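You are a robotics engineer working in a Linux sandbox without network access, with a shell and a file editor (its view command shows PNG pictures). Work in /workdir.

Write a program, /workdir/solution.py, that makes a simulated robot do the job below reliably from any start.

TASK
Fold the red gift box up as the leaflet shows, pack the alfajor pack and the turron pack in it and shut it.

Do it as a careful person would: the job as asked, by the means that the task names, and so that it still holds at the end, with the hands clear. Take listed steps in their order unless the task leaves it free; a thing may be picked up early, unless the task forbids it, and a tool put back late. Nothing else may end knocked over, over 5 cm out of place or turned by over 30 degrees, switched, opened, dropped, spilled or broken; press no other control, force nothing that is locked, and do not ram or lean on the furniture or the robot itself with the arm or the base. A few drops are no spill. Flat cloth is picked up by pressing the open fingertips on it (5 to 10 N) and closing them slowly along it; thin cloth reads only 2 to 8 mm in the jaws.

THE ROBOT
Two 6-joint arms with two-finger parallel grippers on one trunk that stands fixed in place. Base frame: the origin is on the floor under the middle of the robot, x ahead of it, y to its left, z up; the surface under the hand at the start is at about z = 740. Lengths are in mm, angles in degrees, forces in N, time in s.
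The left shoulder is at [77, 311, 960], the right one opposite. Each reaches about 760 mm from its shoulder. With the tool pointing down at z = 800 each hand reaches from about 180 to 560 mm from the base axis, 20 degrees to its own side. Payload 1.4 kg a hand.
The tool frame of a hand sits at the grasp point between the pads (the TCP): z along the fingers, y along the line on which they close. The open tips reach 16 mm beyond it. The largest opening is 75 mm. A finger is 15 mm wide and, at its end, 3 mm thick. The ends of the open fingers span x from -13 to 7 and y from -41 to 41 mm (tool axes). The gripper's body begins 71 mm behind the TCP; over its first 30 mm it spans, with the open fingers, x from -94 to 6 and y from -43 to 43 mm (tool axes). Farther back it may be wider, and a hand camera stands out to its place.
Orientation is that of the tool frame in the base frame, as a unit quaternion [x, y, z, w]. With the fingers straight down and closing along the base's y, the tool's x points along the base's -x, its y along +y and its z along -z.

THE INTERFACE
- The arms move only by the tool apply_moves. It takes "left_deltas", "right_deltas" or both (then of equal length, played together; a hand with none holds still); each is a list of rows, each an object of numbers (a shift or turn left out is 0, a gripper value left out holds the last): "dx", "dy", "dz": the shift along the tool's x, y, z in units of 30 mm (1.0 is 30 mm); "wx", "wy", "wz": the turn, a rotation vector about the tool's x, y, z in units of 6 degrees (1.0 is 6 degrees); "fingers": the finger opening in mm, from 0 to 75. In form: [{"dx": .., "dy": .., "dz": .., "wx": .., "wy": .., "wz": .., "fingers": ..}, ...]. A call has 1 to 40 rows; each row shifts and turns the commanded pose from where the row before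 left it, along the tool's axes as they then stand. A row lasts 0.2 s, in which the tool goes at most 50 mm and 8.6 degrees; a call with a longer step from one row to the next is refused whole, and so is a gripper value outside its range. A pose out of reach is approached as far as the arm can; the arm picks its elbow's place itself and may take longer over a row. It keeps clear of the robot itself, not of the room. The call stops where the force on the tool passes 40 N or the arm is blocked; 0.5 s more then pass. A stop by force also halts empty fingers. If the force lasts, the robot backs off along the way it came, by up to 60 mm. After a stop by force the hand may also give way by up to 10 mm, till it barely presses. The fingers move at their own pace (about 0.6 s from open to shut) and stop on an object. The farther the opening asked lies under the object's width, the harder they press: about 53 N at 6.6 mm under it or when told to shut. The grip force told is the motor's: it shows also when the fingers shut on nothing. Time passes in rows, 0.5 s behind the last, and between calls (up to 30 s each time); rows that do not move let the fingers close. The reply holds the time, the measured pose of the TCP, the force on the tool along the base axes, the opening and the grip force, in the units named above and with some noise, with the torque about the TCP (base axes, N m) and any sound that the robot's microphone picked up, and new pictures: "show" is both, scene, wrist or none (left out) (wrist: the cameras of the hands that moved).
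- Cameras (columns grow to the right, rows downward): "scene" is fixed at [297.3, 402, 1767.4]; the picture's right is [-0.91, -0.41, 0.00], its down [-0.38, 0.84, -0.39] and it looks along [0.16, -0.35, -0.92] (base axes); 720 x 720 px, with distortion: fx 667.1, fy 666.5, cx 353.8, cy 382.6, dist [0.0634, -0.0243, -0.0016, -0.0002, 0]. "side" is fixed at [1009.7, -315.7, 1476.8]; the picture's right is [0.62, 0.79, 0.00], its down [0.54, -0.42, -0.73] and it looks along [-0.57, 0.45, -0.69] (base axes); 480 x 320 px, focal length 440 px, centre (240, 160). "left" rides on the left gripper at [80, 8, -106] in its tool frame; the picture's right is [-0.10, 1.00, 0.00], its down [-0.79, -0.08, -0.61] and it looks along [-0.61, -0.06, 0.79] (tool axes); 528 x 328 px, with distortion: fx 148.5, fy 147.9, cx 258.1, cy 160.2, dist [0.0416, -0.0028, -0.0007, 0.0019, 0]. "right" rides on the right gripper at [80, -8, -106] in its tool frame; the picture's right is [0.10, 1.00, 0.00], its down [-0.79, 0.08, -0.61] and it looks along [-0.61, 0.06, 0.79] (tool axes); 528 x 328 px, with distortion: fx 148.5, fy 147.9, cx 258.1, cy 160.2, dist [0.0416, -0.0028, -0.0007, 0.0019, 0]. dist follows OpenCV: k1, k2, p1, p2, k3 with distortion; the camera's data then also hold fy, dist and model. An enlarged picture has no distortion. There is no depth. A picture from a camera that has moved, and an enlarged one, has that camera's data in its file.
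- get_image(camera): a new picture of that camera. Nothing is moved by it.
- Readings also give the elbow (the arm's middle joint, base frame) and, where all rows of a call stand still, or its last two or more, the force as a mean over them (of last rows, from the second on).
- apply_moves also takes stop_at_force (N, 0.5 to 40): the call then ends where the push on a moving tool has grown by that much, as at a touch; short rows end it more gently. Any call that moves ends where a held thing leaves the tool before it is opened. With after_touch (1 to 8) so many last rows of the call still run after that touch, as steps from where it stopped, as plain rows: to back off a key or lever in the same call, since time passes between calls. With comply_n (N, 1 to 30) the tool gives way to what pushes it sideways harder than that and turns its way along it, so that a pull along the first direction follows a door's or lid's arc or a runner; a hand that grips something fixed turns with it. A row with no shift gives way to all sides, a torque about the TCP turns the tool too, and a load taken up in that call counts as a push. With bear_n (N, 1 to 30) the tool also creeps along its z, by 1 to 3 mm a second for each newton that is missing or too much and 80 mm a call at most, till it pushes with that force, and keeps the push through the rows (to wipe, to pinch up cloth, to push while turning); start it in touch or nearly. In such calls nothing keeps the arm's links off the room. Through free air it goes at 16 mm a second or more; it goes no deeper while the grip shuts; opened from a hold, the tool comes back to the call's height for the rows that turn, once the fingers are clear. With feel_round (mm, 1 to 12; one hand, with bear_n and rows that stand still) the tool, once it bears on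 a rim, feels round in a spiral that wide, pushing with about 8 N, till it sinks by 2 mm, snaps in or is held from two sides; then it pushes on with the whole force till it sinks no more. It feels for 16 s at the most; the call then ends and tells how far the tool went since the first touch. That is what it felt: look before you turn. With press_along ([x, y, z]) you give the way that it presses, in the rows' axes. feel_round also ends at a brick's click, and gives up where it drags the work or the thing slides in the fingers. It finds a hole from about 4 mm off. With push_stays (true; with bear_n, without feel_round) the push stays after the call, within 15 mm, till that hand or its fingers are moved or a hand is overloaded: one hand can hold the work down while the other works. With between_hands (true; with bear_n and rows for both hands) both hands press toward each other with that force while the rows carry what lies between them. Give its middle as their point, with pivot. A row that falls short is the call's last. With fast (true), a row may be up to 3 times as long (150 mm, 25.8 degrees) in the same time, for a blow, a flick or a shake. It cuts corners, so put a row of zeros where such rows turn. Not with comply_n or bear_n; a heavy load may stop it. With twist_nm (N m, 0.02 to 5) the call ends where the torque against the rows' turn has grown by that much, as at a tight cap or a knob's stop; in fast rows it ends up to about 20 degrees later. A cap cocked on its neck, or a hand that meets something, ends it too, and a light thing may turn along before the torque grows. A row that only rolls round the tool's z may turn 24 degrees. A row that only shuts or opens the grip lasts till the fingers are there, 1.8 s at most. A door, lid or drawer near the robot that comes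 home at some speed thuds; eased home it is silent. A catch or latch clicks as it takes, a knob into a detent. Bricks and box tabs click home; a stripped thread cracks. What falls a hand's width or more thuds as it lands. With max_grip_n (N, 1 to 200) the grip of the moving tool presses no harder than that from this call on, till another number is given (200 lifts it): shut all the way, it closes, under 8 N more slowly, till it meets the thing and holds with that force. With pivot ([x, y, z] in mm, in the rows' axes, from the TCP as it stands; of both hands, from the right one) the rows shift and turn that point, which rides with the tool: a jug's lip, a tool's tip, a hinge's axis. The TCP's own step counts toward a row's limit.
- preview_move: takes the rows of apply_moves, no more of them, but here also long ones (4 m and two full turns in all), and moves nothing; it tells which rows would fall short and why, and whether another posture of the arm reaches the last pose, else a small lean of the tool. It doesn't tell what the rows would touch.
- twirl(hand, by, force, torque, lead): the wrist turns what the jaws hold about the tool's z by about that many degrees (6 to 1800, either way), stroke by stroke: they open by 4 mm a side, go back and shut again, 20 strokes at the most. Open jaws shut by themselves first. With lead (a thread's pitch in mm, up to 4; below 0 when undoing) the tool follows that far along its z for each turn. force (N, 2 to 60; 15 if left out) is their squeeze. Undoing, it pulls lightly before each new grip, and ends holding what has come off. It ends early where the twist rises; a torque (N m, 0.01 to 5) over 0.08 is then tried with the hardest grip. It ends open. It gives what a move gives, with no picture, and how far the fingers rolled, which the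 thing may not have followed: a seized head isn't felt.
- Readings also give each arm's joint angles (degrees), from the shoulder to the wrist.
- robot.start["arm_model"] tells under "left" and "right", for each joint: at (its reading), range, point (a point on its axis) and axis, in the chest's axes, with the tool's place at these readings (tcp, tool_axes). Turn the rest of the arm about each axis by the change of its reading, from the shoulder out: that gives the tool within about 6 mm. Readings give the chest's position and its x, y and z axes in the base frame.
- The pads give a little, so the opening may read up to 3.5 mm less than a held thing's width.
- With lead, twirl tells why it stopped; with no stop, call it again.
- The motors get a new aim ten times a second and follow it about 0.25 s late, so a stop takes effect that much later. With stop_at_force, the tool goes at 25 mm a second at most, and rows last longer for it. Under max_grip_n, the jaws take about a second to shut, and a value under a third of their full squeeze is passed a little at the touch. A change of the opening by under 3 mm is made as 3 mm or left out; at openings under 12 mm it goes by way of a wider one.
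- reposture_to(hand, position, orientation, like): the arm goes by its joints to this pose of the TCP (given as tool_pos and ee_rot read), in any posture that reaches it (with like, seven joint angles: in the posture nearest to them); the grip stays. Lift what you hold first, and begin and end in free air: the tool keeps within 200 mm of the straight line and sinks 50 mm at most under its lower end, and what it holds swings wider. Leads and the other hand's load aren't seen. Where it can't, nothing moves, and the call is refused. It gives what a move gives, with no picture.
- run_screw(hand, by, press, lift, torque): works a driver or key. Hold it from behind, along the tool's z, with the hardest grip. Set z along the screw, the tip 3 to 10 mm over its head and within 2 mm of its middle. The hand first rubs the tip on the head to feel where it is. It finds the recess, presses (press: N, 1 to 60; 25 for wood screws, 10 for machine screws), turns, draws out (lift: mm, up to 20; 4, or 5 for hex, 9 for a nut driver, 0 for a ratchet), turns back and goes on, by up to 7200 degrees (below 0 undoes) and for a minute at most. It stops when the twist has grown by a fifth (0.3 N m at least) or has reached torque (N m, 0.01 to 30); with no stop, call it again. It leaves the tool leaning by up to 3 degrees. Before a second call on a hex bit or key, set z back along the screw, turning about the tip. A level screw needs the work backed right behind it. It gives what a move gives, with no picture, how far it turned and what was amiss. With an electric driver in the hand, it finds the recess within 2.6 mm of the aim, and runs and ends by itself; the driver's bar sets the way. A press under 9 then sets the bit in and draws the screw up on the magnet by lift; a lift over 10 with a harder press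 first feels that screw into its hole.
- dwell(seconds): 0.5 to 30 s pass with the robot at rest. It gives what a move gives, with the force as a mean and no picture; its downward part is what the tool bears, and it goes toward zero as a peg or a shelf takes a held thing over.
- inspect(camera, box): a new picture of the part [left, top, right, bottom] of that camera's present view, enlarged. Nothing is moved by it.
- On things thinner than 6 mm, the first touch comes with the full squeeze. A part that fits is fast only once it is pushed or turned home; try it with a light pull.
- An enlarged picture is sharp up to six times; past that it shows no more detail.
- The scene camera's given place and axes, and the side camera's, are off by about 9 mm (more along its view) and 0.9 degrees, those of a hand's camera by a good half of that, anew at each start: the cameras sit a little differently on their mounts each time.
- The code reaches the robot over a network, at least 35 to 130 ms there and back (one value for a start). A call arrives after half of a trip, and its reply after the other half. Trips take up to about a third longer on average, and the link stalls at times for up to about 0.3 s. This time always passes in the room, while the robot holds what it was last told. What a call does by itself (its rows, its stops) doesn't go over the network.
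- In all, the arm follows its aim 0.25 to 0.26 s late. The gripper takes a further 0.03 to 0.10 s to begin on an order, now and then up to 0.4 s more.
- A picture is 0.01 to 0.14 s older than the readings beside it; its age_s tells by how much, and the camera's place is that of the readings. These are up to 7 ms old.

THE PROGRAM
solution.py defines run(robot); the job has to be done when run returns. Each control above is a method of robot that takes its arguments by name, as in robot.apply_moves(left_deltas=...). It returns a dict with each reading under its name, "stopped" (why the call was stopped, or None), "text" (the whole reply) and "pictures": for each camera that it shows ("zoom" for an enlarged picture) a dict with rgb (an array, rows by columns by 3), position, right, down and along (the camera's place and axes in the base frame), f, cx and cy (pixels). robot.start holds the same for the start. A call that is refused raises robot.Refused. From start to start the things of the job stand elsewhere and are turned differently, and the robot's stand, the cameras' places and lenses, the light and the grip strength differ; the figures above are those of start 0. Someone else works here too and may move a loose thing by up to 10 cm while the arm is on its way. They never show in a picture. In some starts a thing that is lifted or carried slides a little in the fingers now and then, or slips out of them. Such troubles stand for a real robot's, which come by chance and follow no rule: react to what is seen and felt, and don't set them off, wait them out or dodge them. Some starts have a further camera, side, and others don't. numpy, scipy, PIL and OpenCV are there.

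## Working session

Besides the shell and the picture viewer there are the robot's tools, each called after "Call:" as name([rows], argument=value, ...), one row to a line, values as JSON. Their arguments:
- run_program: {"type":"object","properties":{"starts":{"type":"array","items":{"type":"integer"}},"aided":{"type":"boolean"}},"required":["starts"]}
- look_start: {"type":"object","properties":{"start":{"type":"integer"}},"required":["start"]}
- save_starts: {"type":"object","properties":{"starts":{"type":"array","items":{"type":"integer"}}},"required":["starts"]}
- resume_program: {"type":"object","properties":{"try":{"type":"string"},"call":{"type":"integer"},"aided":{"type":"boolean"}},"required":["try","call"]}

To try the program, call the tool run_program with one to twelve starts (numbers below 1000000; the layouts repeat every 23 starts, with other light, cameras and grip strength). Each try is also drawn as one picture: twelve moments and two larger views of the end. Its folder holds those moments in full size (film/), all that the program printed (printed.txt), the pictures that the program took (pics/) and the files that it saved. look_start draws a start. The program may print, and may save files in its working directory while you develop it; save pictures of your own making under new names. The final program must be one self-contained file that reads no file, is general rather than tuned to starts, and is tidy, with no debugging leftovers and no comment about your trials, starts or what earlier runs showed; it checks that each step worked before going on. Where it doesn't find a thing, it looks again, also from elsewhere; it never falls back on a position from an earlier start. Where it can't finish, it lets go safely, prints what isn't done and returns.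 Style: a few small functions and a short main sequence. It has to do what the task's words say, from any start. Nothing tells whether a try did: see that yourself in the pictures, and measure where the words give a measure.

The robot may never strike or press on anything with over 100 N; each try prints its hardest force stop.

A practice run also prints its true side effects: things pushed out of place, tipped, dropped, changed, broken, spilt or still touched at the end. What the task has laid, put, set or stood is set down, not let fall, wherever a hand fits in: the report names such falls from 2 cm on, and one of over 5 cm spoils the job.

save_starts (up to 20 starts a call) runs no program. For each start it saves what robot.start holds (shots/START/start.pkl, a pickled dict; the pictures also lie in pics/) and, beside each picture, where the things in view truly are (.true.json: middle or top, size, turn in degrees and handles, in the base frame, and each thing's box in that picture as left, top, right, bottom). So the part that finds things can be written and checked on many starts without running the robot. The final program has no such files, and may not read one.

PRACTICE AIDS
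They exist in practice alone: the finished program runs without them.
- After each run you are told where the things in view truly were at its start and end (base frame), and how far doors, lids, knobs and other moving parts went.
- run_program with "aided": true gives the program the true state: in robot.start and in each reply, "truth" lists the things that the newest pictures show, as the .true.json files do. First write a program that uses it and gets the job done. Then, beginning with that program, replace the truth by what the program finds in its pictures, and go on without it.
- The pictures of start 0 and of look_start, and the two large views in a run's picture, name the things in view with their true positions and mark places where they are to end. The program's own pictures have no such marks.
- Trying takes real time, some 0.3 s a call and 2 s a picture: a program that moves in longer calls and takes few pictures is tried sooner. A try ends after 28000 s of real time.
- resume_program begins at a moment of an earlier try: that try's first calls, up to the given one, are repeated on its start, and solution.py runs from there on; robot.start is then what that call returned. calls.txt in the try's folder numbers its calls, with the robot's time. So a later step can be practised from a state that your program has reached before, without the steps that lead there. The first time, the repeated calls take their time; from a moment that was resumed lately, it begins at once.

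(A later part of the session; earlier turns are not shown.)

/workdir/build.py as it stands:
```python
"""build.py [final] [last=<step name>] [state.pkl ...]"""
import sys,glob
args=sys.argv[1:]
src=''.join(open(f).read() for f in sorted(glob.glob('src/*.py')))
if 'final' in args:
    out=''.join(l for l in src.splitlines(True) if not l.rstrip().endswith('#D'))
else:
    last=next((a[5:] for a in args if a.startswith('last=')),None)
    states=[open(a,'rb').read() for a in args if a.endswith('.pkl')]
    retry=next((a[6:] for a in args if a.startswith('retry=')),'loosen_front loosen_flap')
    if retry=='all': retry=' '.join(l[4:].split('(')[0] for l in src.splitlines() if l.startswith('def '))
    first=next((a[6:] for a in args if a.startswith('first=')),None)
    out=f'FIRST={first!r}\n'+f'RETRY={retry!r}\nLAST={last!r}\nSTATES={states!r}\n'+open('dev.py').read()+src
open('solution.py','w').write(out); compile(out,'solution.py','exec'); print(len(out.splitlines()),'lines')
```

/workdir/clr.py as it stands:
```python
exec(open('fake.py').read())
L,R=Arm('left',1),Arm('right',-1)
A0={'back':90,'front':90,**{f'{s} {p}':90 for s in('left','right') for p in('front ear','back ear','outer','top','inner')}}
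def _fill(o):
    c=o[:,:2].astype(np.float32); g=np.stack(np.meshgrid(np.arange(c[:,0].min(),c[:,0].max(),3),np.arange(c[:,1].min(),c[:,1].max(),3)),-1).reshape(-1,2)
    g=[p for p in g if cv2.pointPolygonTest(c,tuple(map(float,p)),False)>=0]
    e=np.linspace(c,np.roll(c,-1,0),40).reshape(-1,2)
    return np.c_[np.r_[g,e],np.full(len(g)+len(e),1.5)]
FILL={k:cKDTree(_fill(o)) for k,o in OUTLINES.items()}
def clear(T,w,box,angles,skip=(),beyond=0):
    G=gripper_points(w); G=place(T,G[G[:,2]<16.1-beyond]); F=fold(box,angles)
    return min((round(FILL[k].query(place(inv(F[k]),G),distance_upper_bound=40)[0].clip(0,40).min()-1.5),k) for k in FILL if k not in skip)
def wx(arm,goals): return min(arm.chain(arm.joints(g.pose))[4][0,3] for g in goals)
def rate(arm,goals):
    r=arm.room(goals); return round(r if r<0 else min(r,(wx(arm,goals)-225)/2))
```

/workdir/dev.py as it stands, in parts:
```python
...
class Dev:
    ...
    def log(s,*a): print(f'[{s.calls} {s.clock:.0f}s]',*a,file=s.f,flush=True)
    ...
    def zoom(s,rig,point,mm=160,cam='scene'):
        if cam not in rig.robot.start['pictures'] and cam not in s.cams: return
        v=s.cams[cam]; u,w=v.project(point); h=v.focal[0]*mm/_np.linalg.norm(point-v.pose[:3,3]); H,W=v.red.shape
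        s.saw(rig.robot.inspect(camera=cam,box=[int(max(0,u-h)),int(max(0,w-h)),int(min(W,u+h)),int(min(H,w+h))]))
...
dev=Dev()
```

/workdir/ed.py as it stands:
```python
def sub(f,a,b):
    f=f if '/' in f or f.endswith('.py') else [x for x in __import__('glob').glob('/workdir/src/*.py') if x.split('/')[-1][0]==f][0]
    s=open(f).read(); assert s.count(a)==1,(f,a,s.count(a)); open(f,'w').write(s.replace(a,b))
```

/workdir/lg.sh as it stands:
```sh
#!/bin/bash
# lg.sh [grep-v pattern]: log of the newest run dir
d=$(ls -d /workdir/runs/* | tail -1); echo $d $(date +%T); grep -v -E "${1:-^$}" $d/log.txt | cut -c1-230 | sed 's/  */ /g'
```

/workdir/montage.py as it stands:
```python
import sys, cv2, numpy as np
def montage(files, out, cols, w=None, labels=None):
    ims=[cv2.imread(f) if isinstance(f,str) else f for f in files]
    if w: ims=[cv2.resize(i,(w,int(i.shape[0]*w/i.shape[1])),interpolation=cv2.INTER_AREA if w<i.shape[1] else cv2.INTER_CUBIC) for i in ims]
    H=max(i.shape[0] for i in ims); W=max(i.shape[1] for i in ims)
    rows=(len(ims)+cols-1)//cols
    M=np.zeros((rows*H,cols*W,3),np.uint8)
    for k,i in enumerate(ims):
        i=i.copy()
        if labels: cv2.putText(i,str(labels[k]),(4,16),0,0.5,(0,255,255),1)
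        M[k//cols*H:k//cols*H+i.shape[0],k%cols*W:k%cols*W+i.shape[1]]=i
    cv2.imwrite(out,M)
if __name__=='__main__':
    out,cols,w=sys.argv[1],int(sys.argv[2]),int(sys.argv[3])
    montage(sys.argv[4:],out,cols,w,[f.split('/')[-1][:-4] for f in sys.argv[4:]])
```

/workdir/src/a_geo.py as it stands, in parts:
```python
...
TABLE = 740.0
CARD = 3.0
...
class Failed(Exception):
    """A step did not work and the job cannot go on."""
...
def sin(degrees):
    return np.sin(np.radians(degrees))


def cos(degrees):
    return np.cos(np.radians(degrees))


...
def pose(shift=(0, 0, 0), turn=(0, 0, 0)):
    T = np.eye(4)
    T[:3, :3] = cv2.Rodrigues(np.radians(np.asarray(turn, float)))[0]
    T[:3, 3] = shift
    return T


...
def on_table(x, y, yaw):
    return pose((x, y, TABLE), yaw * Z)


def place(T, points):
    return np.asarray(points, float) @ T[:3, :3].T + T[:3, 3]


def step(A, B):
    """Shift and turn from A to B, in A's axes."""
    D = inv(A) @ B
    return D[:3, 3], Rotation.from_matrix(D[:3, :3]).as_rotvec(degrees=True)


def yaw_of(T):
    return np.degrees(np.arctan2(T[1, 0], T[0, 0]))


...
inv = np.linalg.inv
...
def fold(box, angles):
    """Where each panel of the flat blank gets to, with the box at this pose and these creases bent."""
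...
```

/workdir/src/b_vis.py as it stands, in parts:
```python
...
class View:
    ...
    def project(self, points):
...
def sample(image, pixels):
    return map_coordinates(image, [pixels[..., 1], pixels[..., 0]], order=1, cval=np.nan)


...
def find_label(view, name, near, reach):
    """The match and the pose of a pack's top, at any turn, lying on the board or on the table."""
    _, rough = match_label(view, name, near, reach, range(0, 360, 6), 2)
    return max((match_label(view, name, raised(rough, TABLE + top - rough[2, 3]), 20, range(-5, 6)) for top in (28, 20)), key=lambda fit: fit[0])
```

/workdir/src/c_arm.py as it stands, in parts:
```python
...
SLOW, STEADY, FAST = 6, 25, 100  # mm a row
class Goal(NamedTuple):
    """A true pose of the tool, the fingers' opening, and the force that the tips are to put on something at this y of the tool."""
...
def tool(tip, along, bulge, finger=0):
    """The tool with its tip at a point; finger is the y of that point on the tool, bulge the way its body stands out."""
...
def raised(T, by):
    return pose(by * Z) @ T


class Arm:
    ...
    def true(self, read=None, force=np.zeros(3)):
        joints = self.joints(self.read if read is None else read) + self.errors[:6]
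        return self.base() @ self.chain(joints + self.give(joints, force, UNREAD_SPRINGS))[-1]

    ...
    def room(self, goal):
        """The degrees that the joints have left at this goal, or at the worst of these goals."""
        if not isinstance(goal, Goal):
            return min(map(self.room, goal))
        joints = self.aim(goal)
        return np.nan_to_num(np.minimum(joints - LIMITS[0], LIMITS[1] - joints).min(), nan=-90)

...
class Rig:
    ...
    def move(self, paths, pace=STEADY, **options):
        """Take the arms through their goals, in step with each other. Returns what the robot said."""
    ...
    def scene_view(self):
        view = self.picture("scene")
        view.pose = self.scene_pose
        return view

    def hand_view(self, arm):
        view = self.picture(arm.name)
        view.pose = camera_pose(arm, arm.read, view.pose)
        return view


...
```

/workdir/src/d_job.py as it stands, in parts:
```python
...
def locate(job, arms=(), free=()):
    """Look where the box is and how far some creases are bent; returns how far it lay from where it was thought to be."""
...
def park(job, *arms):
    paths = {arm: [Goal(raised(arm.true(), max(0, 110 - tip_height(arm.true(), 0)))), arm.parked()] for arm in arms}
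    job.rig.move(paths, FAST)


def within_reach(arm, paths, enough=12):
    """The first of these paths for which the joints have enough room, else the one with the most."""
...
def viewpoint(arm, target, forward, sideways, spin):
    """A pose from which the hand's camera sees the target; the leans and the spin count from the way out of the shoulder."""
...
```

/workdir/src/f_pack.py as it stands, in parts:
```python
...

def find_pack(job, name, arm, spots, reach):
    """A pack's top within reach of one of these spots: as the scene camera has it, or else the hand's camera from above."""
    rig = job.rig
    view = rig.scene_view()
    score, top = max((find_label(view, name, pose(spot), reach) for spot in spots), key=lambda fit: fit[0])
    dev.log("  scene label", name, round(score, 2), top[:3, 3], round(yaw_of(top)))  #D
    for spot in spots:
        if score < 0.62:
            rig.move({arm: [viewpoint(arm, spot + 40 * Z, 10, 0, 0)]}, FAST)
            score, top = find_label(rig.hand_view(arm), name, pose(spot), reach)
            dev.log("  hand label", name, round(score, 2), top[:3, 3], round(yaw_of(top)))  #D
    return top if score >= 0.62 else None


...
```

```bash
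cd /workdir && ./lg.sh
```

```text
/workdir/runs/044_start6 00:00:14
[278 0s] === state before move_box_over call 278
[279 400s] L tip [362.5 76.1 820.5] off [-0.3 1.1 -5. ] F [-0.5 0.1 0.7] w 36.4
[280 400s] truth ([432.0, 71.0, 741.0], -81.0, 0) back=89 front=90 LBe=90 LFe=90 Linner=88 Louter=90 Ltop=92 RFe=90 Rinner=92 Router=90 Rtop=87
[280 400s] scene fit [430.3 56.6] -82.6 [113, 112] {'lid': 0}
[281 400s] truth ([432.0, 71.0, 741.0], -81.0, 0) back=89 front=90 LBe=90 LFe=90 Linner=88 Louter=90 Ltop=92 RFe=90 Rinner=92 Router=90 Rtop=87
[281 400s] hand fit [430.2 56.7] -82.6 21 {'lid': -1}
[282 403s] L tip [367.8 75.3 779.6] off [-0.8 2.5 -0.9] F [-0.6 0.2 -0.6] w 2.4
[283 405s] L tip [349.2 130.7 780.5] off [ 0.7 -0.9 -0. ] F [ 0.7 -0.7 1. ] w 2.4
[284 405s] truth ([417.0, 127.0, 742.0], -81.0, 0) back=89 front=90 LBe=90 LFe=90 Linner=88 Louter=90 Ltop=92 RFe=90 Rinner=92 Router=90 Rtop=87
[286 408s] L tip [307.4 126.8 840.3] off [-1.4 0. -0.2] F [ 0.5 0.2 -0.6] w 30.3
[287 410s] L tip [226.4 479.9 964.9] off [-3.6 -0.1 -0.1] F [-1. -0.7 -0.8] w 30.3
[287 410s] === state before pack_alfajor call 287
[288 410s] truth ([416.0, 128.0, 741.0], -81.0, 0) front=90 LBe=90 LFe=90 Linner=88 Louter=90 Ltop=92
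[288 410s] scene label alfajor 0.78 [ 518.9 -323.7 760. ] 91
[289 413s] R tip [ 521.6 -320.9 803.3] off [2.7 0.8 0.8] F [-2.4 -0.9 -0.3] w 71.7
[290 413s] truth ([416.0, 128.0, 741.0], -81.0, 0) LBe=90 Linner=88 Louter=90 Ltop=92 RBe=90 RFe=90 Rinner=92 Router=90 Rtop=87
[290 413s] close label alfajor 0.62 [ 519.2 -328.7 768. ] 92
[291 415s] R tip [ 519.4 -326.2 757.4] off [0.2 0.5 1.9] F [-1. 0. -0.1] w 71.7
[292 417s] R tip [ 519.6 -326.9 755.9] off [ 0.4 -0.2 0.4] F [-0.2 0.1 0.3] w 47.9
[293 418s] R tip [ 518.2 -327. 778.2] off [-1. -0.3 -2.3] F [-1.8 0.5 -1.2] w 47.9
[294 418s] truth ([416.0, 128.0, 741.0], -81.0, 0) LBe=90 Linner=88 Louter=90 Ltop=92 RBe=90 RFe=90 Rinner=92 Router=90 Rtop=87
[294 418s] scene fit [409.9 115.1] -83.1 [169, 161] {'lid': -2}
[295 425s] R tip [369.7 142.7 832.8] off [-4.7 0.7 -2.7] F [-0.5 -2.3 -1.6] w 47.9
[296 425s] truth ([416.0, 128.0, 741.0], -81.0, 0) back=89 front=90 LBe=90 Linner=88 Louter=90 Ltop=92 RFe=90 Rinner=92 Router=90 Rtop=87
[296 425s] scene fit [412.2 113.4] -83.0 [144, 144] {'lid': -1}
[297 425s] truth ([416.0, 128.0, 741.0], -81.0, 0) back=89 front=90 LBe=90 Linner=88 Louter=90 Ltop=92 RFe=90 Rinner=92 Router=90 Rtop=87
[297 425s] hand fit [411.8 118.5] -83.2 83 {'lid': 1}
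[298 428s] R tip [412. 148.7 749.7] off [-1.1 -1.2 0.2] F [ 0.5 0.4 -0.6] w 47.9
[299 428s] truth ([416.0, 128.0, 741.0], -81.0, 0) back=89 front=90 LBe=90 LFe=90 Linner=88 Louter=90 Ltop=92 RBe=90 RFe=90 Rinner=92 Router=90
[300 432s] R tip [379.2 -54.8 847.7] off [-1.1 1.7 -2.8] F [ 1. -0.3 0.2] w 54.7
[301 434s] R tip [ 233. -474.7 966.5] off [3. 5.3 1.5] F [0.1 0.8 0.1] w 54.7
[302 434s] truth ([415.0, 129.0, 741.0], -81.0, 0) front=90 LBe=90 LFe=90 Linner=88 Louter=90 Ltop=92
[302 434s] scene fit [409.6 115.4] -83.6 [167, 166] {'lid': -2}
[303 434s] truth ([415.0, 129.0, 741.0], -81.0, 0) front=90 LBe=90 LFe=90 Linner=88 Louter=90 Ltop=92
[303 434s] scene label alfajor 0.35 [410.6 132.1 760. ] -174
[304 436s] L tip [325.9 188.7 908.6] off [0.2 4.7 1.5] F [ 0. -0.2 0.2] w 75.1
[305 436s] truth ([415.0, 129.0, 741.0], -81.0, 0) back=89 front=90 LBe=90 LFe=90 Linner=88 Louter=90 Ltop=92 RFe=90 Rtop=87
[305 436s] hand label alfajor 0.4 [419.1 196.5 760. ] -177
[305 436s] in box None
[305 436s] === state before pack_turron call 305
[306 436s] truth ([415.0, 129.0, 741.0], -81.0, 0) back=89 front=90 LBe=90 LFe=90 Linner=88 Louter=90 Ltop=92 RFe=90 Rtop=87
[306 436s] scene label turron 0.8 [ 427.5 -326. 760. ] 91
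[307 440s] R tip [ 429.5 -322.6 803.9] off [2.1 1.4 1.4] F [-0.2 0.4 0.3] w 71.7
[308 440s] truth ([415.0, 129.0, 741.0], -81.0, 0) back=89 front=90 LBe=90 LFe=90 Linner=88 Louter=90 Ltop=92 Rtop=87
[308 440s] close label turron 0.77 [ 429.1 -327.9 768. ] 91
[309 441s] R tip [ 429.3 -324.9 755.5] off [ 0.3 1. -0. ] F [-0.1 0.4 -0.7] w 71.7
[310 444s] R tip [ 429.6 -325.2 755. ] off [ 0.6 0.7 -0.5] F [-0.2 0.3 0.6] w 47.9
[311 445s] R tip [ 429.3 -325. 778.2] off [ 0.3 0.9 -2.3] F [ 0.1 -0.1 -1.4] w 47.9
[312 445s] truth ([415.0, 129.0, 741.0], -81.0, 0) back=89 front=90 LBe=90 LFe=90 Linner=88 Louter=90 Ltop=92 Rtop=87
[312 445s] scene fit [410.3 113.8] -83.2 [142, 51] {'lid': -2}
[313 451s] !! right hand out of reach, approached as far as the arm can: row 24 (row 24: the arm would meet the other arm; short by 13.0 mm and 0.0 degrees)
[313 451s] R tip [381.2 66.1 834.1] off [ -1. -13.1 -1.4] F [-1.2 -1.6 -2.4] w 47.9
[313 451s] FAILED pack_turron a move was cut short: a pose was out of reach
```

```bash
cd /workdir/runs/044_start6 && ls pics/*.png | tr '\n' ' '; cd /workdir; python3 - <<'E'
from montage import *
import glob
f=sorted(glob.glob('runs/044_start6/pics/*.png'))
sel=[x for x in f if 'right' in x or 'left' in x][1:5]+[x for x in f if 'zoom' in x][-1:]
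sc=[x for x in f if 'scene' in x]
im=cv2.imread(sc[-3])[330:530,220:480]
montage(sel+[im],'v/m.png',2,620,[s[-14:] for s in sel]+['scene'])
E
```

```text
pics/324_scene.png pics/326_scene.png pics/327_left.png pics/330_zoom.png pics/334_scene.png pics/336_right.png pics/340_scene.png pics/342_scene.png pics/343_right.png pics/345_zoom.png pics/348_scene.png pics/349_scene.png pics/351_left.png pics/352_scene.png pics/354_right.png pics/358_scene.png 
```

View /workdir/v/m.png

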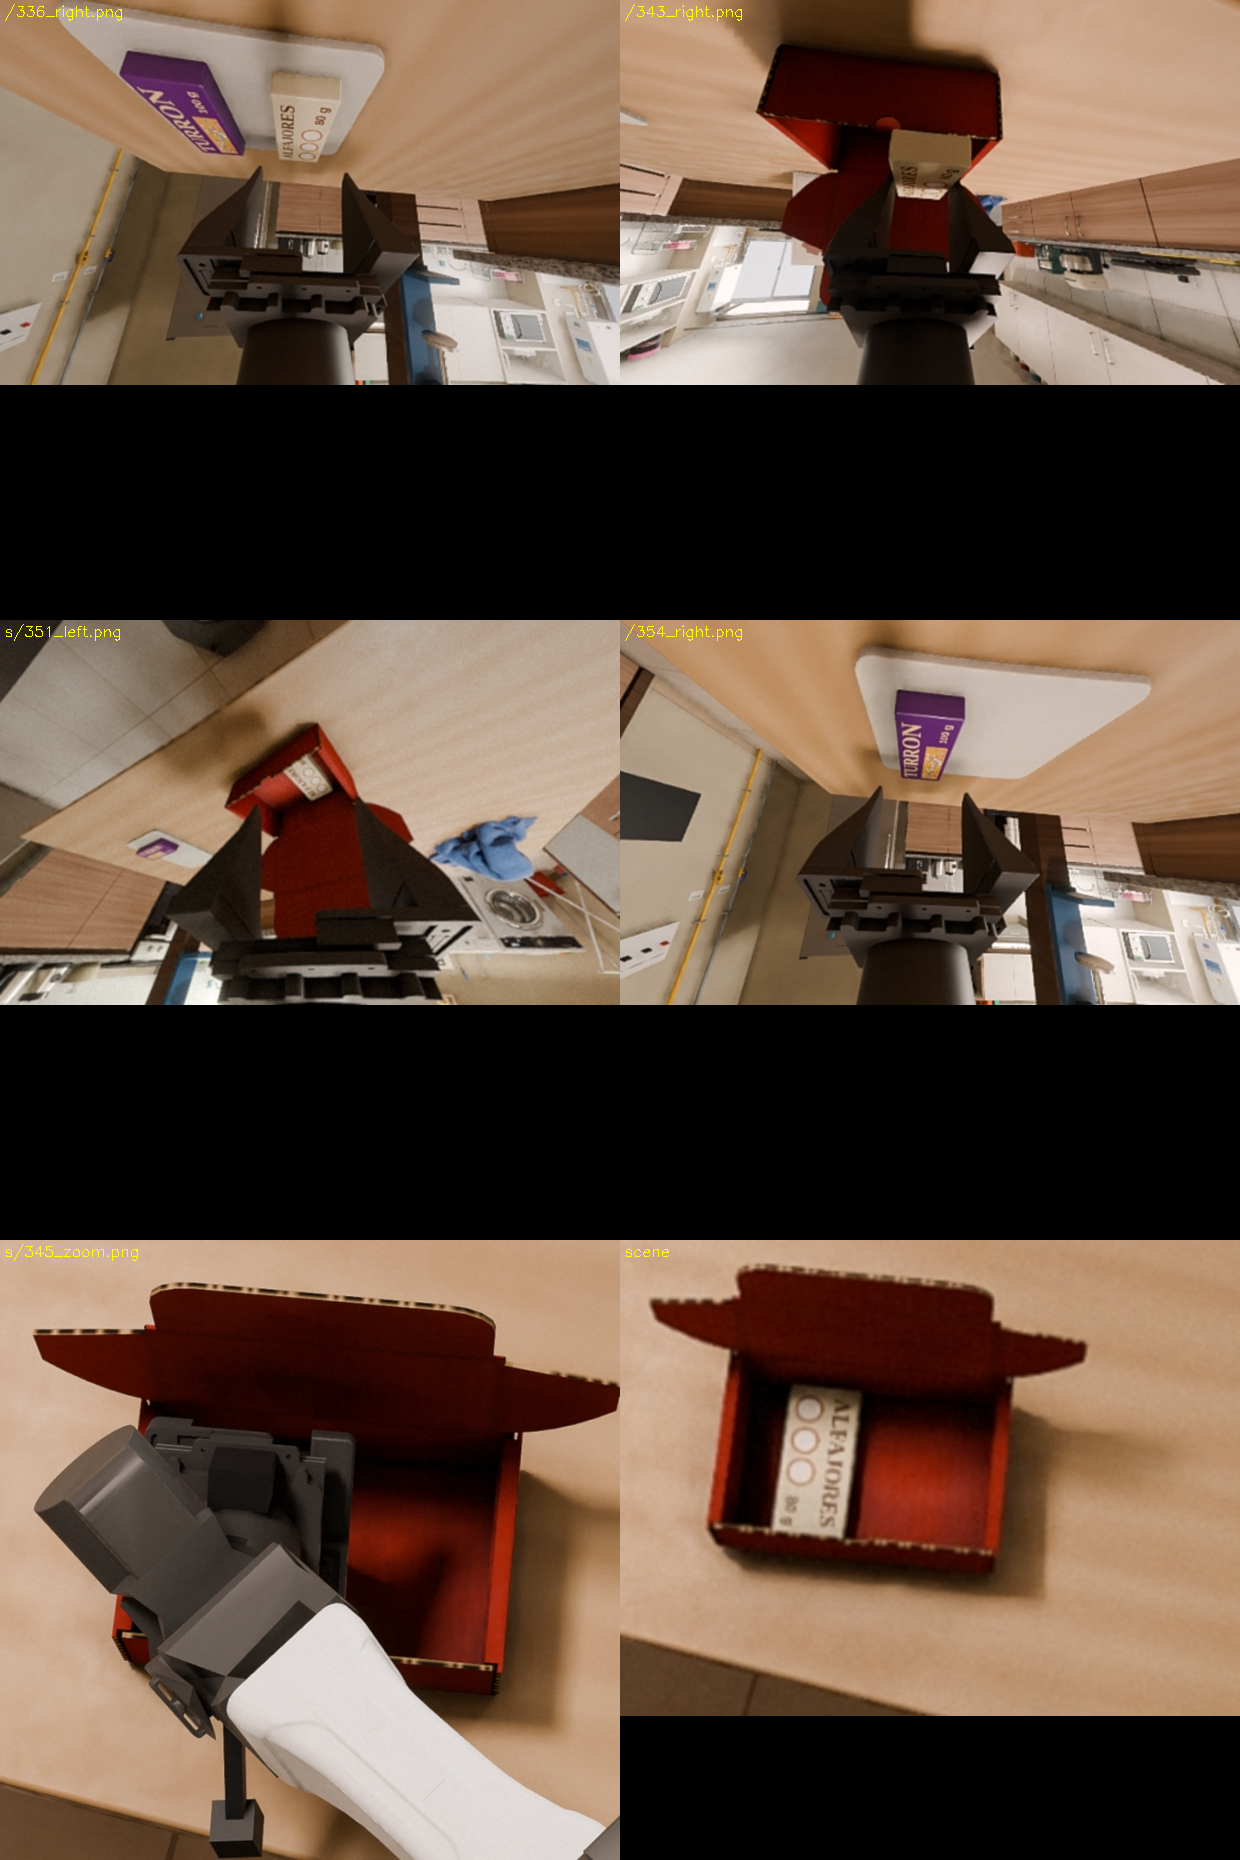

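```bash
cd /workdir && python3 - <<'E'
from ed import sub
s=open('src/f_pack.py').read()
s=s[:s.index('def find_pack')]+'''def find_pack(job, name):
    """A pack's top, as the scene camera has it, or else the right hand's camera from a few places over the table."""
    rig, arm = job.rig, job.rig.right
    score, top = find_label(rig.scene_view(), name, pose((450, -100, TABLE + 28)), 380)
    dev.log("  scene label", name, round(score, 2), top[:3, 3], round(yaw_of(top)))  #D
    for spot in product((400, 530), (-330, -190, -60), [TABLE + 28]):
        if score < 0.62:
            rig.move({arm: [viewpoint(arm, spot + 20 * Z, 10, 0, 0)]}, FAST)
            score, top = find_label(rig.hand_view(arm), name, pose(spot), 90)
            dev.log("  hand label", name, round(score, 2), top[:3, 3], round(yaw_of(top)))  #D
    if score < 0.62:
        raise Failed(f"the {name} is not to be seen")
    return top


def astride(top, fingers, lift=0, ahead=0):
    """The fingers on both sides of a pack whose top has this pose, pointing down and along its x."""
    return Goal(top @ tool((ahead - 2, 0, lift - 12.5), (sin(38), 0, -cos(38)), X), fingers)


def pick_pack(job, name):
    rig, arm = job.rig, job.rig.right
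    top = find_pack(job, name)
    for _ in range(4):
        top = max((top, top @ pose(turn=180 * Z)), key=lambda way: arm.room([astride(way, 72), astride(way, 72, 70, 30)]))
        rig.move({arm: within_reach(arm, ([astride(top, 72, lift, ahead) for lift in (110, 70)] for ahead in (30, 0, -30)), 3)}, FAST)
        score, seen = find_label(rig.hand_view(arm), name, top, 110)
        dev.log("  close label", name, round(score, 2), seen[:3, 3], round(yaw_of(seen)))  #D
        if score < 0.55:
            raise Failed(f"the {name} is no longer to be seen")
        top, before = seen @ pose(turn=180 * Z * (seen[:3, 0] @ top[:3, 0] < 0)), top
        if np.linalg.norm(step(before, top), axis=1).max() < 20:
            rig.move({arm: [astride(top, 72, lift) for lift in (30, 0, 0)]})
            rig.move({arm: [astride(top, 0)]}, max_grip_n=20)
            if not 43 < arm.opening < 52:
                raise Failed(f"the {name} is not between the fingers")
            return rig.move({arm: [astride(top, 0, 25)]})
    raise Failed(f"the {name} does not stay in its place")


def packed(job, x):
    """Whether something hides the red floor at this place, where the walls let the scene camera look in."""
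    view = job.rig.scene_view()
    eye = place(inv(job.box), view.pose[:3, 3])
    spots = np.array([*product(range(x - 16, x + 17, 4), range(-40, 51, 5), [CARD + 20])], float)
    at_rim = spots + (eye - spots) * 45 / (eye[2] - CARD - 20)
    spots = spots[(abs(at_rim[:, :2]) < (82, 54)).all(1)]
    dev.log("  packed", len(spots), np.percentile(sample(view.warm, view.project(place(job.box, spots))), (25, 50, 75)) * 100)  #D
    return np.median(sample(view.warm, view.project(place(job.box, spots)))) < 0.33


def put_pack(job, name, x):
    """Lay the pack across the box with its end against the back wall, which leaves room for the flap at the front."""
    rig, arm = job.rig, job.rig.right

    def at(x, y, height, fingers=None):
        return astride(job.box @ pose((x, y, CARD + 20), 90 * Z), fingers, height)

    park(job, *rig.arms)
    pick_pack(job, name)
    locate(job, [], job.loose)
    rig.move({arm: [Goal(raised(arm.true(), 55)), at(170, -50, 85), at(x, -30, 85)]})
    locate(job, [arm], job.loose)
    rig.move({arm: [at(x, -15, 80), at(x, 8, 73), at(x, 8, 45), at(x, 14, 20), at(x, 13, -1)]}, 15)
    rig.move({arm: [at(x, 13, -1, 55), at(x, 13, -1), at(x, 3, 85), at(170, -50, 100)]}, max_grip_n=200)
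    park(job, arm)
    locate(job, [], job.loose)
    if not packed(job, x):
        raise Failed(f"the {name} is not in its place in the box")


def pack_alfajor(job):
    put_pack(job, "alfajor", -31)


def pack_turron(job):
    put_pack(job, "turron", 31)
'''
open('src/f_pack.py','w').write(s)
E
python3 build.py runs/044_start6/state_pack_turron.pkl
```

```text
1383 lines
```

Call:
resume_program(try="044_start6", call=304, aided=true)

```text
start 6: the program ran to its end; ended at 539 s after 57 calls; force stops 0; side effects: none; picture: runs/045_start6/film.png
truly, at the start (base frame, mm): red gift box middle [442.0, 113.0, 741.0], turned -122.0 degrees; alfajor pack middle [537.0, -306.0, 758.0], turned 93.0 degrees; red gift box inside top [445.0, 111.0, 743.0], turned -122.0 degrees; turron pack middle [447.0, -311.0, 758.0], turned 93.0 degrees; red gift box left front ear middle [427.0, 260.0, 741.0], turned to -0.0 degrees (shut 90.0, open 0.0); sweets board middle [492.0, -308.0, 744.0], turned 93.0 degrees; red gift box front wall middle [365.0, 161.0, 741.0], turned to 0.0 degrees (shut 90.0, open 0.0); red gift box left inner wall middle [546.0, 281.0, 741.0], turned to 0.0 degrees (shut 90.0, open 0.0); red gift box left wall top middle [528.0, 251.0, 741.0], turned to 0.0 degrees (shut 90.0, open 0.0); red gift box left outer wall middle [509.0, 220.0, 741.0], turned to -0.0 degrees (shut 90.0, open 0.0)
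truly, at the end (base frame, mm): red gift box middle [299.0, 90.0, 741.0], turned -114.0 degrees; alfajor pack middle [315.0, 120.0, 753.0], turned 156.0 degrees; red gift box inside top [303.0, 88.0, 743.0], turned -114.0 degrees; turron pack middle [289.0, 58.0, 753.0], turned 155.0 degrees; red gift box left lid wing middle [365.0, 170.0, 859.0], turned to 42.6 degrees (shut 90.0, open 0.0); red gift box left front ear middle [307.0, 185.0, 773.0], turned to 89.5 degrees (shut 90.0, open 0.0); red gift box left wall top middle [336.0, 172.0, 806.0], turned to 94.8 degrees (shut 90.0, open 0.0); sweets board middle [492.0, -308.0, 744.0], turned 93.0 degrees; red gift box left outer wall middle [338.0, 175.0, 774.0], turned to 89.6 degrees (shut 90.0, open 0.0); red gift box left inner wall middle [335.0, 169.0, 774.0], turned to 84.8 degrees (shut 90.0, open 0.0); red gift box tuck flap middle [301.0, 89.0, 927.0], turned to 55.8 degrees (shut 90.0, open 0.0); red gift box front wall middle [246.0, 114.0, 774.0], turned to 90.1 degrees (shut 90.0, open 0.0); red gift box lid middle [339.0, 72.0, 862.0], turned to 13.4 degrees (shut 90.0, open 0.0)
truly, parts that move: red gift box left front ear turns from 90 (shut) to 0 (open) degrees: -0 at the start, -0 to 89.5 on the way, 89.5 at the end; red gift box front wall turns from 90 (shut) to 0 (open) degrees: 0 at the start, 0 to 90.2 on the way, 90.1 at the end; red gift box left inner wall turns from 90 (shut) to 0 (open) degrees: 0 at the start, 0 to 88 on the way, 84.8 at the end; red gift box left wall top turns from 90 (shut) to 0 (open) degrees: 0 at the start, 0 to 96.4 on the way, 94.8 at the end; red gift box left outer wall turns from 90 (shut) to 0 (open) degrees: -0 at the start, -0 to 89.6 on the way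, 89.6 at the end; red gift box left lid wing turns from 90 (shut) to 0 (open) degrees: -1.4 at the start, -1.4 to 75.9 on the way, 42.6 at the end; red gift box lid turns from 90 (shut) to 0 (open) degrees: -0.7 at the start, -0.7 to 28.4 on the way, 13.4 at the end; red gift box right wall top turns from 90 (shut) to 0 (open) degrees: 87 at the start, 86.8 to 96 on the way, 94.8 at the end
```

```bash
cd /workdir && ./lg.sh | sed -E 's/ (LBe|LFe|RBe|RFe|Linner|Louter|Ltop|Rinner|Router|Rtop)=(8[6-9]|9[0-3])//g'
```

```text
/workdir/runs/045_start6 00:08:23
[305 0s] === state before pack_turron call 305
[306 438s] L tip [231.3 481.5 964. ] off [ 1.3 1.5 -1. ] F [ 0.2 0.6 -0.5] w 75.1
[306 438s] R tip [ 229.6 -477.4 965.3] off [-0.4 2.6 0.3] F [-1. 1.1 0.7] w 54.7
[307 438s] truth ([415.0, 129.0, 741.0], -81.0, 0) front=90
[307 438s] scene label turron 0.8 [ 427.5 -326. 760. ] 91
[308 441s] R tip [ 428.6 -352.6 816.8] off [ 0.6 1.3 -0.7] F [-0.1 0. 0.4] w 71.7
[309 441s] truth ([415.0, 129.0, 741.0], -81.0, 0) front=90
[309 441s] close label turron 0.79 [ 429.9 -326.9 768. ] 92
[310 443s] R tip [ 430.6 -325.1 755.9] off [ 0.8 -0.2 0.4] F [ 0.2 -0.1 1.6] w 71.7
[311 446s] R tip [ 430.1 -325. 754.8] off [ 0.3 -0. -0.7] F [ 0.8 -0.2 0.8] w 47.9
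[312 446s] R tip [ 429. -323.3 777.7] off [-0.8 1.7 -2.8] F [-0.3 -0.3 -1.9] w 47.9
[313 446s] truth ([415.0, 129.0, 741.0], -81.0, 0) back=89 front=90
[313 446s] scene fit [409.4 115.2] -83.6 [167, 167] {'lid': -2}
[314 452s] R tip [375.9 79.8 831.9] off [-5.1 -1.1 -3.6] F [-0.3 -1.3 -1. ] w 47.9
[315 452s] truth ([415.0, 129.0, 741.0], -81.0, 0) back=89 front=90
[315 452s] scene fit [410.3 114.5] -83.0 [127, 132] {'lid': -2}
[316 452s] truth ([415.0, 129.0, 741.0], -81.0, 0) back=89 front=90
[316 452s] hand fit [410.1 117.6] -83.0 79 {'lid': -5}
[317 456s] R tip [420.3 85.9 748. ] off [-4.5 -2.3 -1.5] F [-1.6 -2.4 0.8] w 47.9
[318 459s] R tip [378.6 -55.3 849.9] off [-0.5 2.1 -0.6] F [ 0.3 0.7 -0.1] w 54.7
[319 461s] R tip [ 229. -478.7 964.4] off [-1. 1.3 -0.6] F [-0.7 0.2 -0.8] w 54.7
[320 461s] truth ([416.0, 129.0, 741.0], -81.0, 0) front=90
[320 461s] scene fit [410.3 115.4] -83.4 [161, 160] {'lid': -2}
[321 461s] truth ([416.0, 129.0, 741.0], -81.0, 0) front=90
[321 461s] packed 171 [ 8.6 15.7 30. ]
[321 461s] === state before fold_flap call 321
[322 463s] L tip [230. 481.1 965.1] off [-0. 1.1 0.1] F [ 0.6 -0.3 0.5] w 75.1
[323 465s] R tip [ 474.5 76.7 1008.9] off [0.1 2.3 2.4] F [ 0.8 -1. 0.5] w 49.6
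[324 465s] truth ([416.0, 129.0, 741.0], -81.0, 0) back=89 front=90
[324 465s] scene fit [409.9 115.7] -83.9 [167, 170] {'lid': -2}
[325 465s] truth ([416.0, 129.0, 741.0], -81.0, 0) back=89 front=90
[325 465s] hand fit [409.3 115.6] -83.3 34 {'lid': -2}
[326 468s] R tip [472.9 76.6 954.2] off [-0.6 1.8 2.7] F [0.6 0.2 1.6] w 2.0
[327 473s] R tip [440.9 73.1 910.8] off [-3.8 1.6 -2.9] F [-0.4 0. 0.3] w 2.0
[328 473s] truth ([421.0, 130.0, 741.0], -81.0, 0) back=90 front=90 lid=5 flap=98
[330 481s] R tip [453.7 29.7 933.7] off [ 1.2 2.6 -1.9] F [ 1.4 0.9 -0.3] w 24.1
[330 481s] === state before fold_wings call 330
[331 484s] L tip [455.8 236.1 929.3] off [1.1 2.4 0.8] F [0.6 0.8 0.5] w 43.9
[331 484s] R tip [480.1 12.5 929.5] off [-0.9 1.1 1. ] F [-0.4 -0.6 -0.2] w 44.2
[332 484s] truth ([421.0, 130.0, 741.0], -81.0, 0) back=90 front=90 flap=56
[332 484s] scene fit [415.7 116.2] -83.6 [196, 197] {'lid': -2}
[333 484s] truth ([421.0, 130.0, 741.0], -81.0, 0) flap=56
[334 484s] truth ([421.0, 130.0, 741.0], -81.0, 0) flap=56
[334 484s] hand fit [414.3 116.8] -83.6 304 {'lid': -3}
[335 487s] L tip [459.7 236.7 868. ] off [-0.6 1.9 -0.5] F [-2. -0.2 -0.2] w 2.0
[335 487s] R tip [485.8 12.9 870.5] off [0.4 0.8 2. ] F [0.3 0.7 1.9] w 2.0
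[336 491s] L tip [434.5 209.8 870.4] off [0.5 0.4 1.9] F [ 2.1 0.1 -0.1] w 2.0
[336 491s] R tip [452.3 31.4 867.8] off [-1.9 0.4 -0.7] F [-2. -2.1 -0.1] w 2.0
[337 491s] truth ([420.0, 130.0, 742.0], -83.0, 0) Lwing=76 Rwing=73 flap=56
[339 499s] L tip [440.7 225.6 923.1] off [-0.2 1.1 -0.4] F [ 1.1 -0.5 -1.6] w 24.1
[339 499s] R tip [462.1 18.5 922.6] off [-2.1 0.6 -0.9] F [ 0.4 0.4 -0.4] w 24.1
[339 499s] === state before shut_lid call 339
[340 500s] L tip [446.6 251.4 925.2] off [-0.5 2. -0.3] F [-0.5 0.1 0.3] w 32.0
[340 500s] R tip [475. -5.6 926. ] off [-0.8 -0.6 0.5] F [ 1.5 0.7 -0.2] w 32.0
[341 500s] truth ([421.0, 131.0, 741.0], -84.0, 0) Lwing=42 Rwing=41 flap=56
[341 500s] scene fit [415. 118.9] -85.9 [199, 197] {'lid': -2}
[342 500s] truth ([421.0, 131.0, 741.0], -84.0, 0) Lwing=42 Rwing=41 flap=56
[343 500s] truth ([421.0, 131.0, 741.0], -84.0, 0) back=90 Lwing=42 Rwing=41 flap=56
[343 500s] hand fit [413.5 119.6] -85.4 384 {'lid': -1}
[344 504s] L tip [454.5 198.4 876.7] off [ 2.3 5.4 -3.8] F [0.6 1.1 0.2] w 32.0
[344 504s] R tip [466.9 53.1 878.5] off [ 3.4 -0.3 -2. ] F [ 1.2 -0.6 0.5] w 32.0
[345 504s] truth ([393.0, 121.0, 741.0], -86.0, 0) back=91 Lwing=43 lid=4 Rwing=41 flap=56
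[346 507s] L tip [425.5 195.2 874. ] off [21.8 6.2 26. ] F [-0.1 7.7 12. ] w 30.9
[346 507s] R tip [436.5 59. 897.3] off [21.4 9.6 49.4] F [ 4. -2.7 10.9] w 30.9
[347 507s] truth ([366.0, 114.0, 742.0], -93.0, 0) back=91 Linner=84 Lwing=60 Ltop=96 lid=25 Rwing=39 Rtop=95 flap=56
[348 513s] L tip [401.2 170.1 874.9] off [-3.6 3.1 -0.6] F [1.8 0.4 0.3] w 0.0
[349 517s] R tip [343.5 80.1 929.6] off [-0.9 1.3 0.2] F [-0.7 -1.2 -0.2] w 0.0
[350 517s] truth ([338.0, 89.0, 742.0], -119.0, 0) back=91 front=90 Linner=85 Lwing=46 Ltop=95 lid=14 Rwing=36 Rtop=94 flap=55
[350 517s] scene fit [414.7 119. ] -78.9 [22, 0] {'lid': 44, 'flap': 60}
[351 517s] truth ([338.0, 89.0, 742.0], -119.0, 0) back=91 front=90 Linner=85 Lwing=46 Ltop=95 lid=14 Rwing=36 Rtop=94 flap=55
[351 517s] hand fit [412.4 120.6] -78.7 13 {'lid': 44, 'flap': 60}
[352 521s] R tip [393.1 85.9 866. ] off [11.9 7.2 16.9] F [-2.1 -3.8 9.8] w 0.0
[353 521s] truth ([341.0, 90.0, 741.0], -119.0, 0) back=91 front=90 Linner=85 Lwing=38 Ltop=95 lid=26 Rwing=32 Rtop=94 flap=54
[354 524s] R tip [386.8 95.4 862.1] off [21.4 19.8 43.9] F [-0.6 -2.9 33.3] w 0.0
[354 524s] L tip [394.1 162.8 838.3] off [20.2 0.9 0.9] F [4.7 0.8 2.9] w 0.0
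[355 524s] truth ([329.0, 99.0, 742.0], -110.0, 0) back=91 front=90 Linner=84 Lwing=31 Ltop=96 lid=28 Rinner=84 Rwing=33 Rtop=96 flap=55
[356 525s] R tip [339.5 59.6 893.9] off [0.4 3.2 0.6] F [ 1.3 0.9 -0.2] w 0.0
[357 526s] L tip [369.1 168. 805.1] off [ 0.3 7.1 -5.1] F [0. 0.8 0.5] w 0.0
[358 526s] truth ([299.0, 90.0, 742.0], -114.0, 0) back=91 front=90 Linner=85 Lwing=46 Ltop=95 lid=15 Rinner=85 Rwing=33 Rtop=95 flap=56
[360 536s] L tip [367.8 163.5 887.1] off [-1.1 2.6 -3.1] F [ 0.3 -0.4 -0.4] w 0.0
[361 539s] L tip [230.1 479.3 963. ] off [ 0.1 -0.7 -2. ] F [ 0.5 -0.4 0. ] w 0.0
[361 539s] R tip [ 226.9 -479. 965.9] off [-3.1 1. 0.9] F [-0.2 1. -0.5] w 0.0
[362 539s] truth ([299.0, 90.0, 741.0], -114.0, 0) front=90 Linner=85 Lwing=43 Ltop=95 lid=13 flap=56
[362 539s] scene fit [293.8 82.7] -116.2 [0, 164] {'lid': 119}
[362 539s] === state before end call 362
```

```bash
cd /workdir; python3 - <<'E'
from montage import *
import glob
f=sorted(glob.glob('runs/045_start6/pics/*zoom.png'))
montage(f[:4],'v/m.png',2,480,[s[-14:] for s in f])
E
```

```text
(no output)
```

View /workdir/v/m.png

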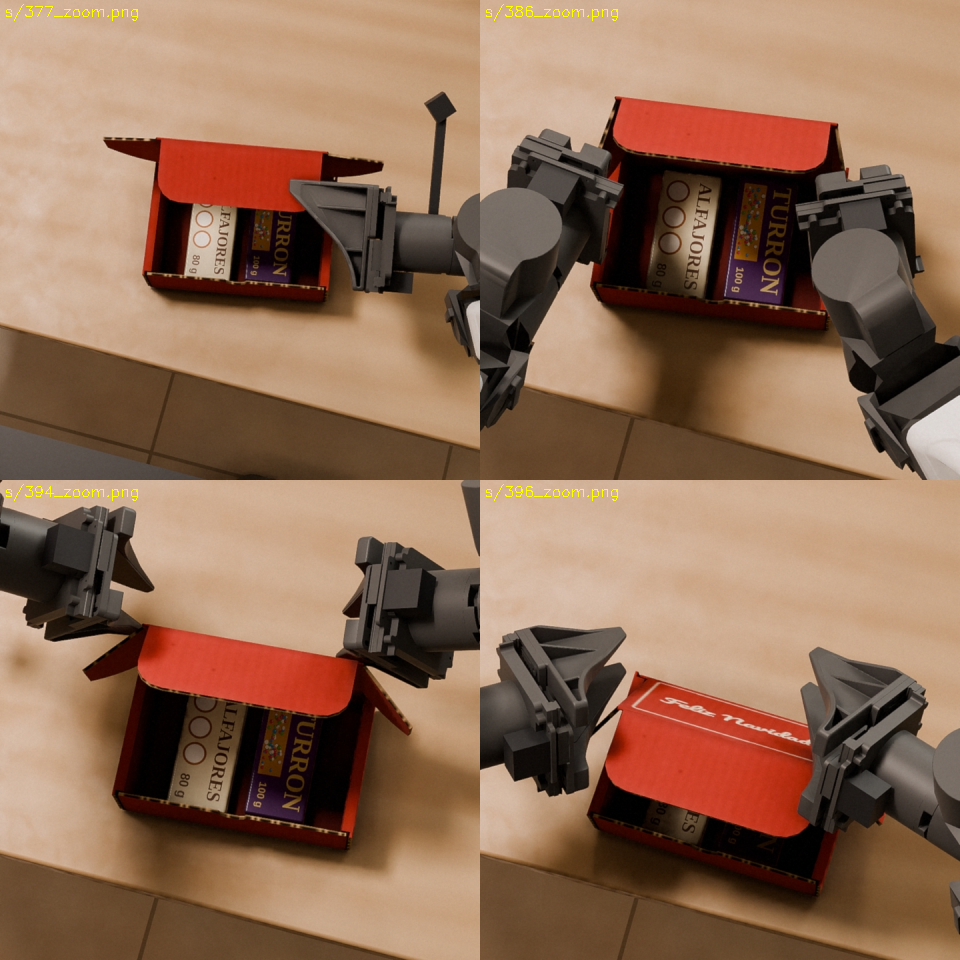

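```bash
cd /workdir && cat > t19.py <<'E'
exec(open('clr.py').read())
for y in(115,140):
 box=on_table(412,y,-83)
 for e in(15,18,21,25):
  for d,h in((33,62),(33,72)):
    out=[]
    for tm in(0,90,100,110):
      c=[];rs=[]
      for arm in(L,R):
        s=-arm.side
        a={**A0,'flap':58,arm.name+' wing':tm}; T=fold(box,a)[arm.name+' wing']@tool((s*(82+d),124.2+h,1.5),(-s*cos(e),-sin(e),0),Y)
        c.append(clear(T,3,box,a,[arm.name+' wing'])); rs.append(rate(arm,[Goal(T)]))
      out.append((tm,min(c)[0],rs))
    print(y,e,d,h,*out)
E
python3 t19.py | sed "s/, /,/g; s/'//g"
```

```text
115 15 33 62 (0,30,[0,17]) (90,20,[15,30]) (100,15,[21,29]) (110,8,[26,21])
115 15 33 72 (0,30,[0,17]) (90,20,[15,30]) (100,15,[22,29]) (110,8,[26,21])
115 18 33 62 (0,29,[6,19]) (90,16,[17,32]) (100,11,[23,32]) (110,4,[28,23])
115 18 33 72 (0,29,[6,19]) (90,16,[17,32]) (100,11,[24,32]) (110,4,[28,23])
115 21 33 62 (0,29,[11,22]) (90,12,[19,35]) (100,6,[25,34]) (110,0,[30,26])
115 21 33 72 (0,29,[11,22]) (90,13,[19,35]) (100,7,[26,34]) (110,1,[30,26])
115 25 33 62 (0,29,[16,26]) (90,7,[22,39]) (100,2,[28,37]) (110,-1,[34,30])
115 25 33 72 (0,29,[16,26]) (90,8,[23,39]) (100,3,[29,37]) (110,0,[34,30])
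140 15 33 62 (0,30,[-10,18]) (90,20,[12,30]) (100,15,[18,29]) (110,8,[26,20])
140 15 33 72 (0,30,[-10,18]) (90,20,[12,30]) (100,15,[18,29]) (110,8,[26,20])
140 18 33 62 (0,29,[-3,21]) (90,16,[14,32]) (100,11,[19,31]) (110,4,[28,22])
140 18 33 72 (0,29,[-3,21]) (90,16,[14,32]) (100,11,[20,31]) (110,4,[28,22])
140 21 33 62 (0,29,[2,24]) (90,12,[16,35]) (100,6,[22,33]) (110,0,[30,25])
140 21 33 72 (0,29,[2,24]) (90,13,[17,35]) (100,7,[22,33]) (110,1,[31,25])
140 25 33 62 (0,29,[8,27]) (90,7,[19,39]) (100,2,[25,36]) (110,-1,[33,29])
140 25 33 72 (0,29,[8,27]) (90,8,[20,39]) (100,3,[26,36]) (110,0,[34,29])
```

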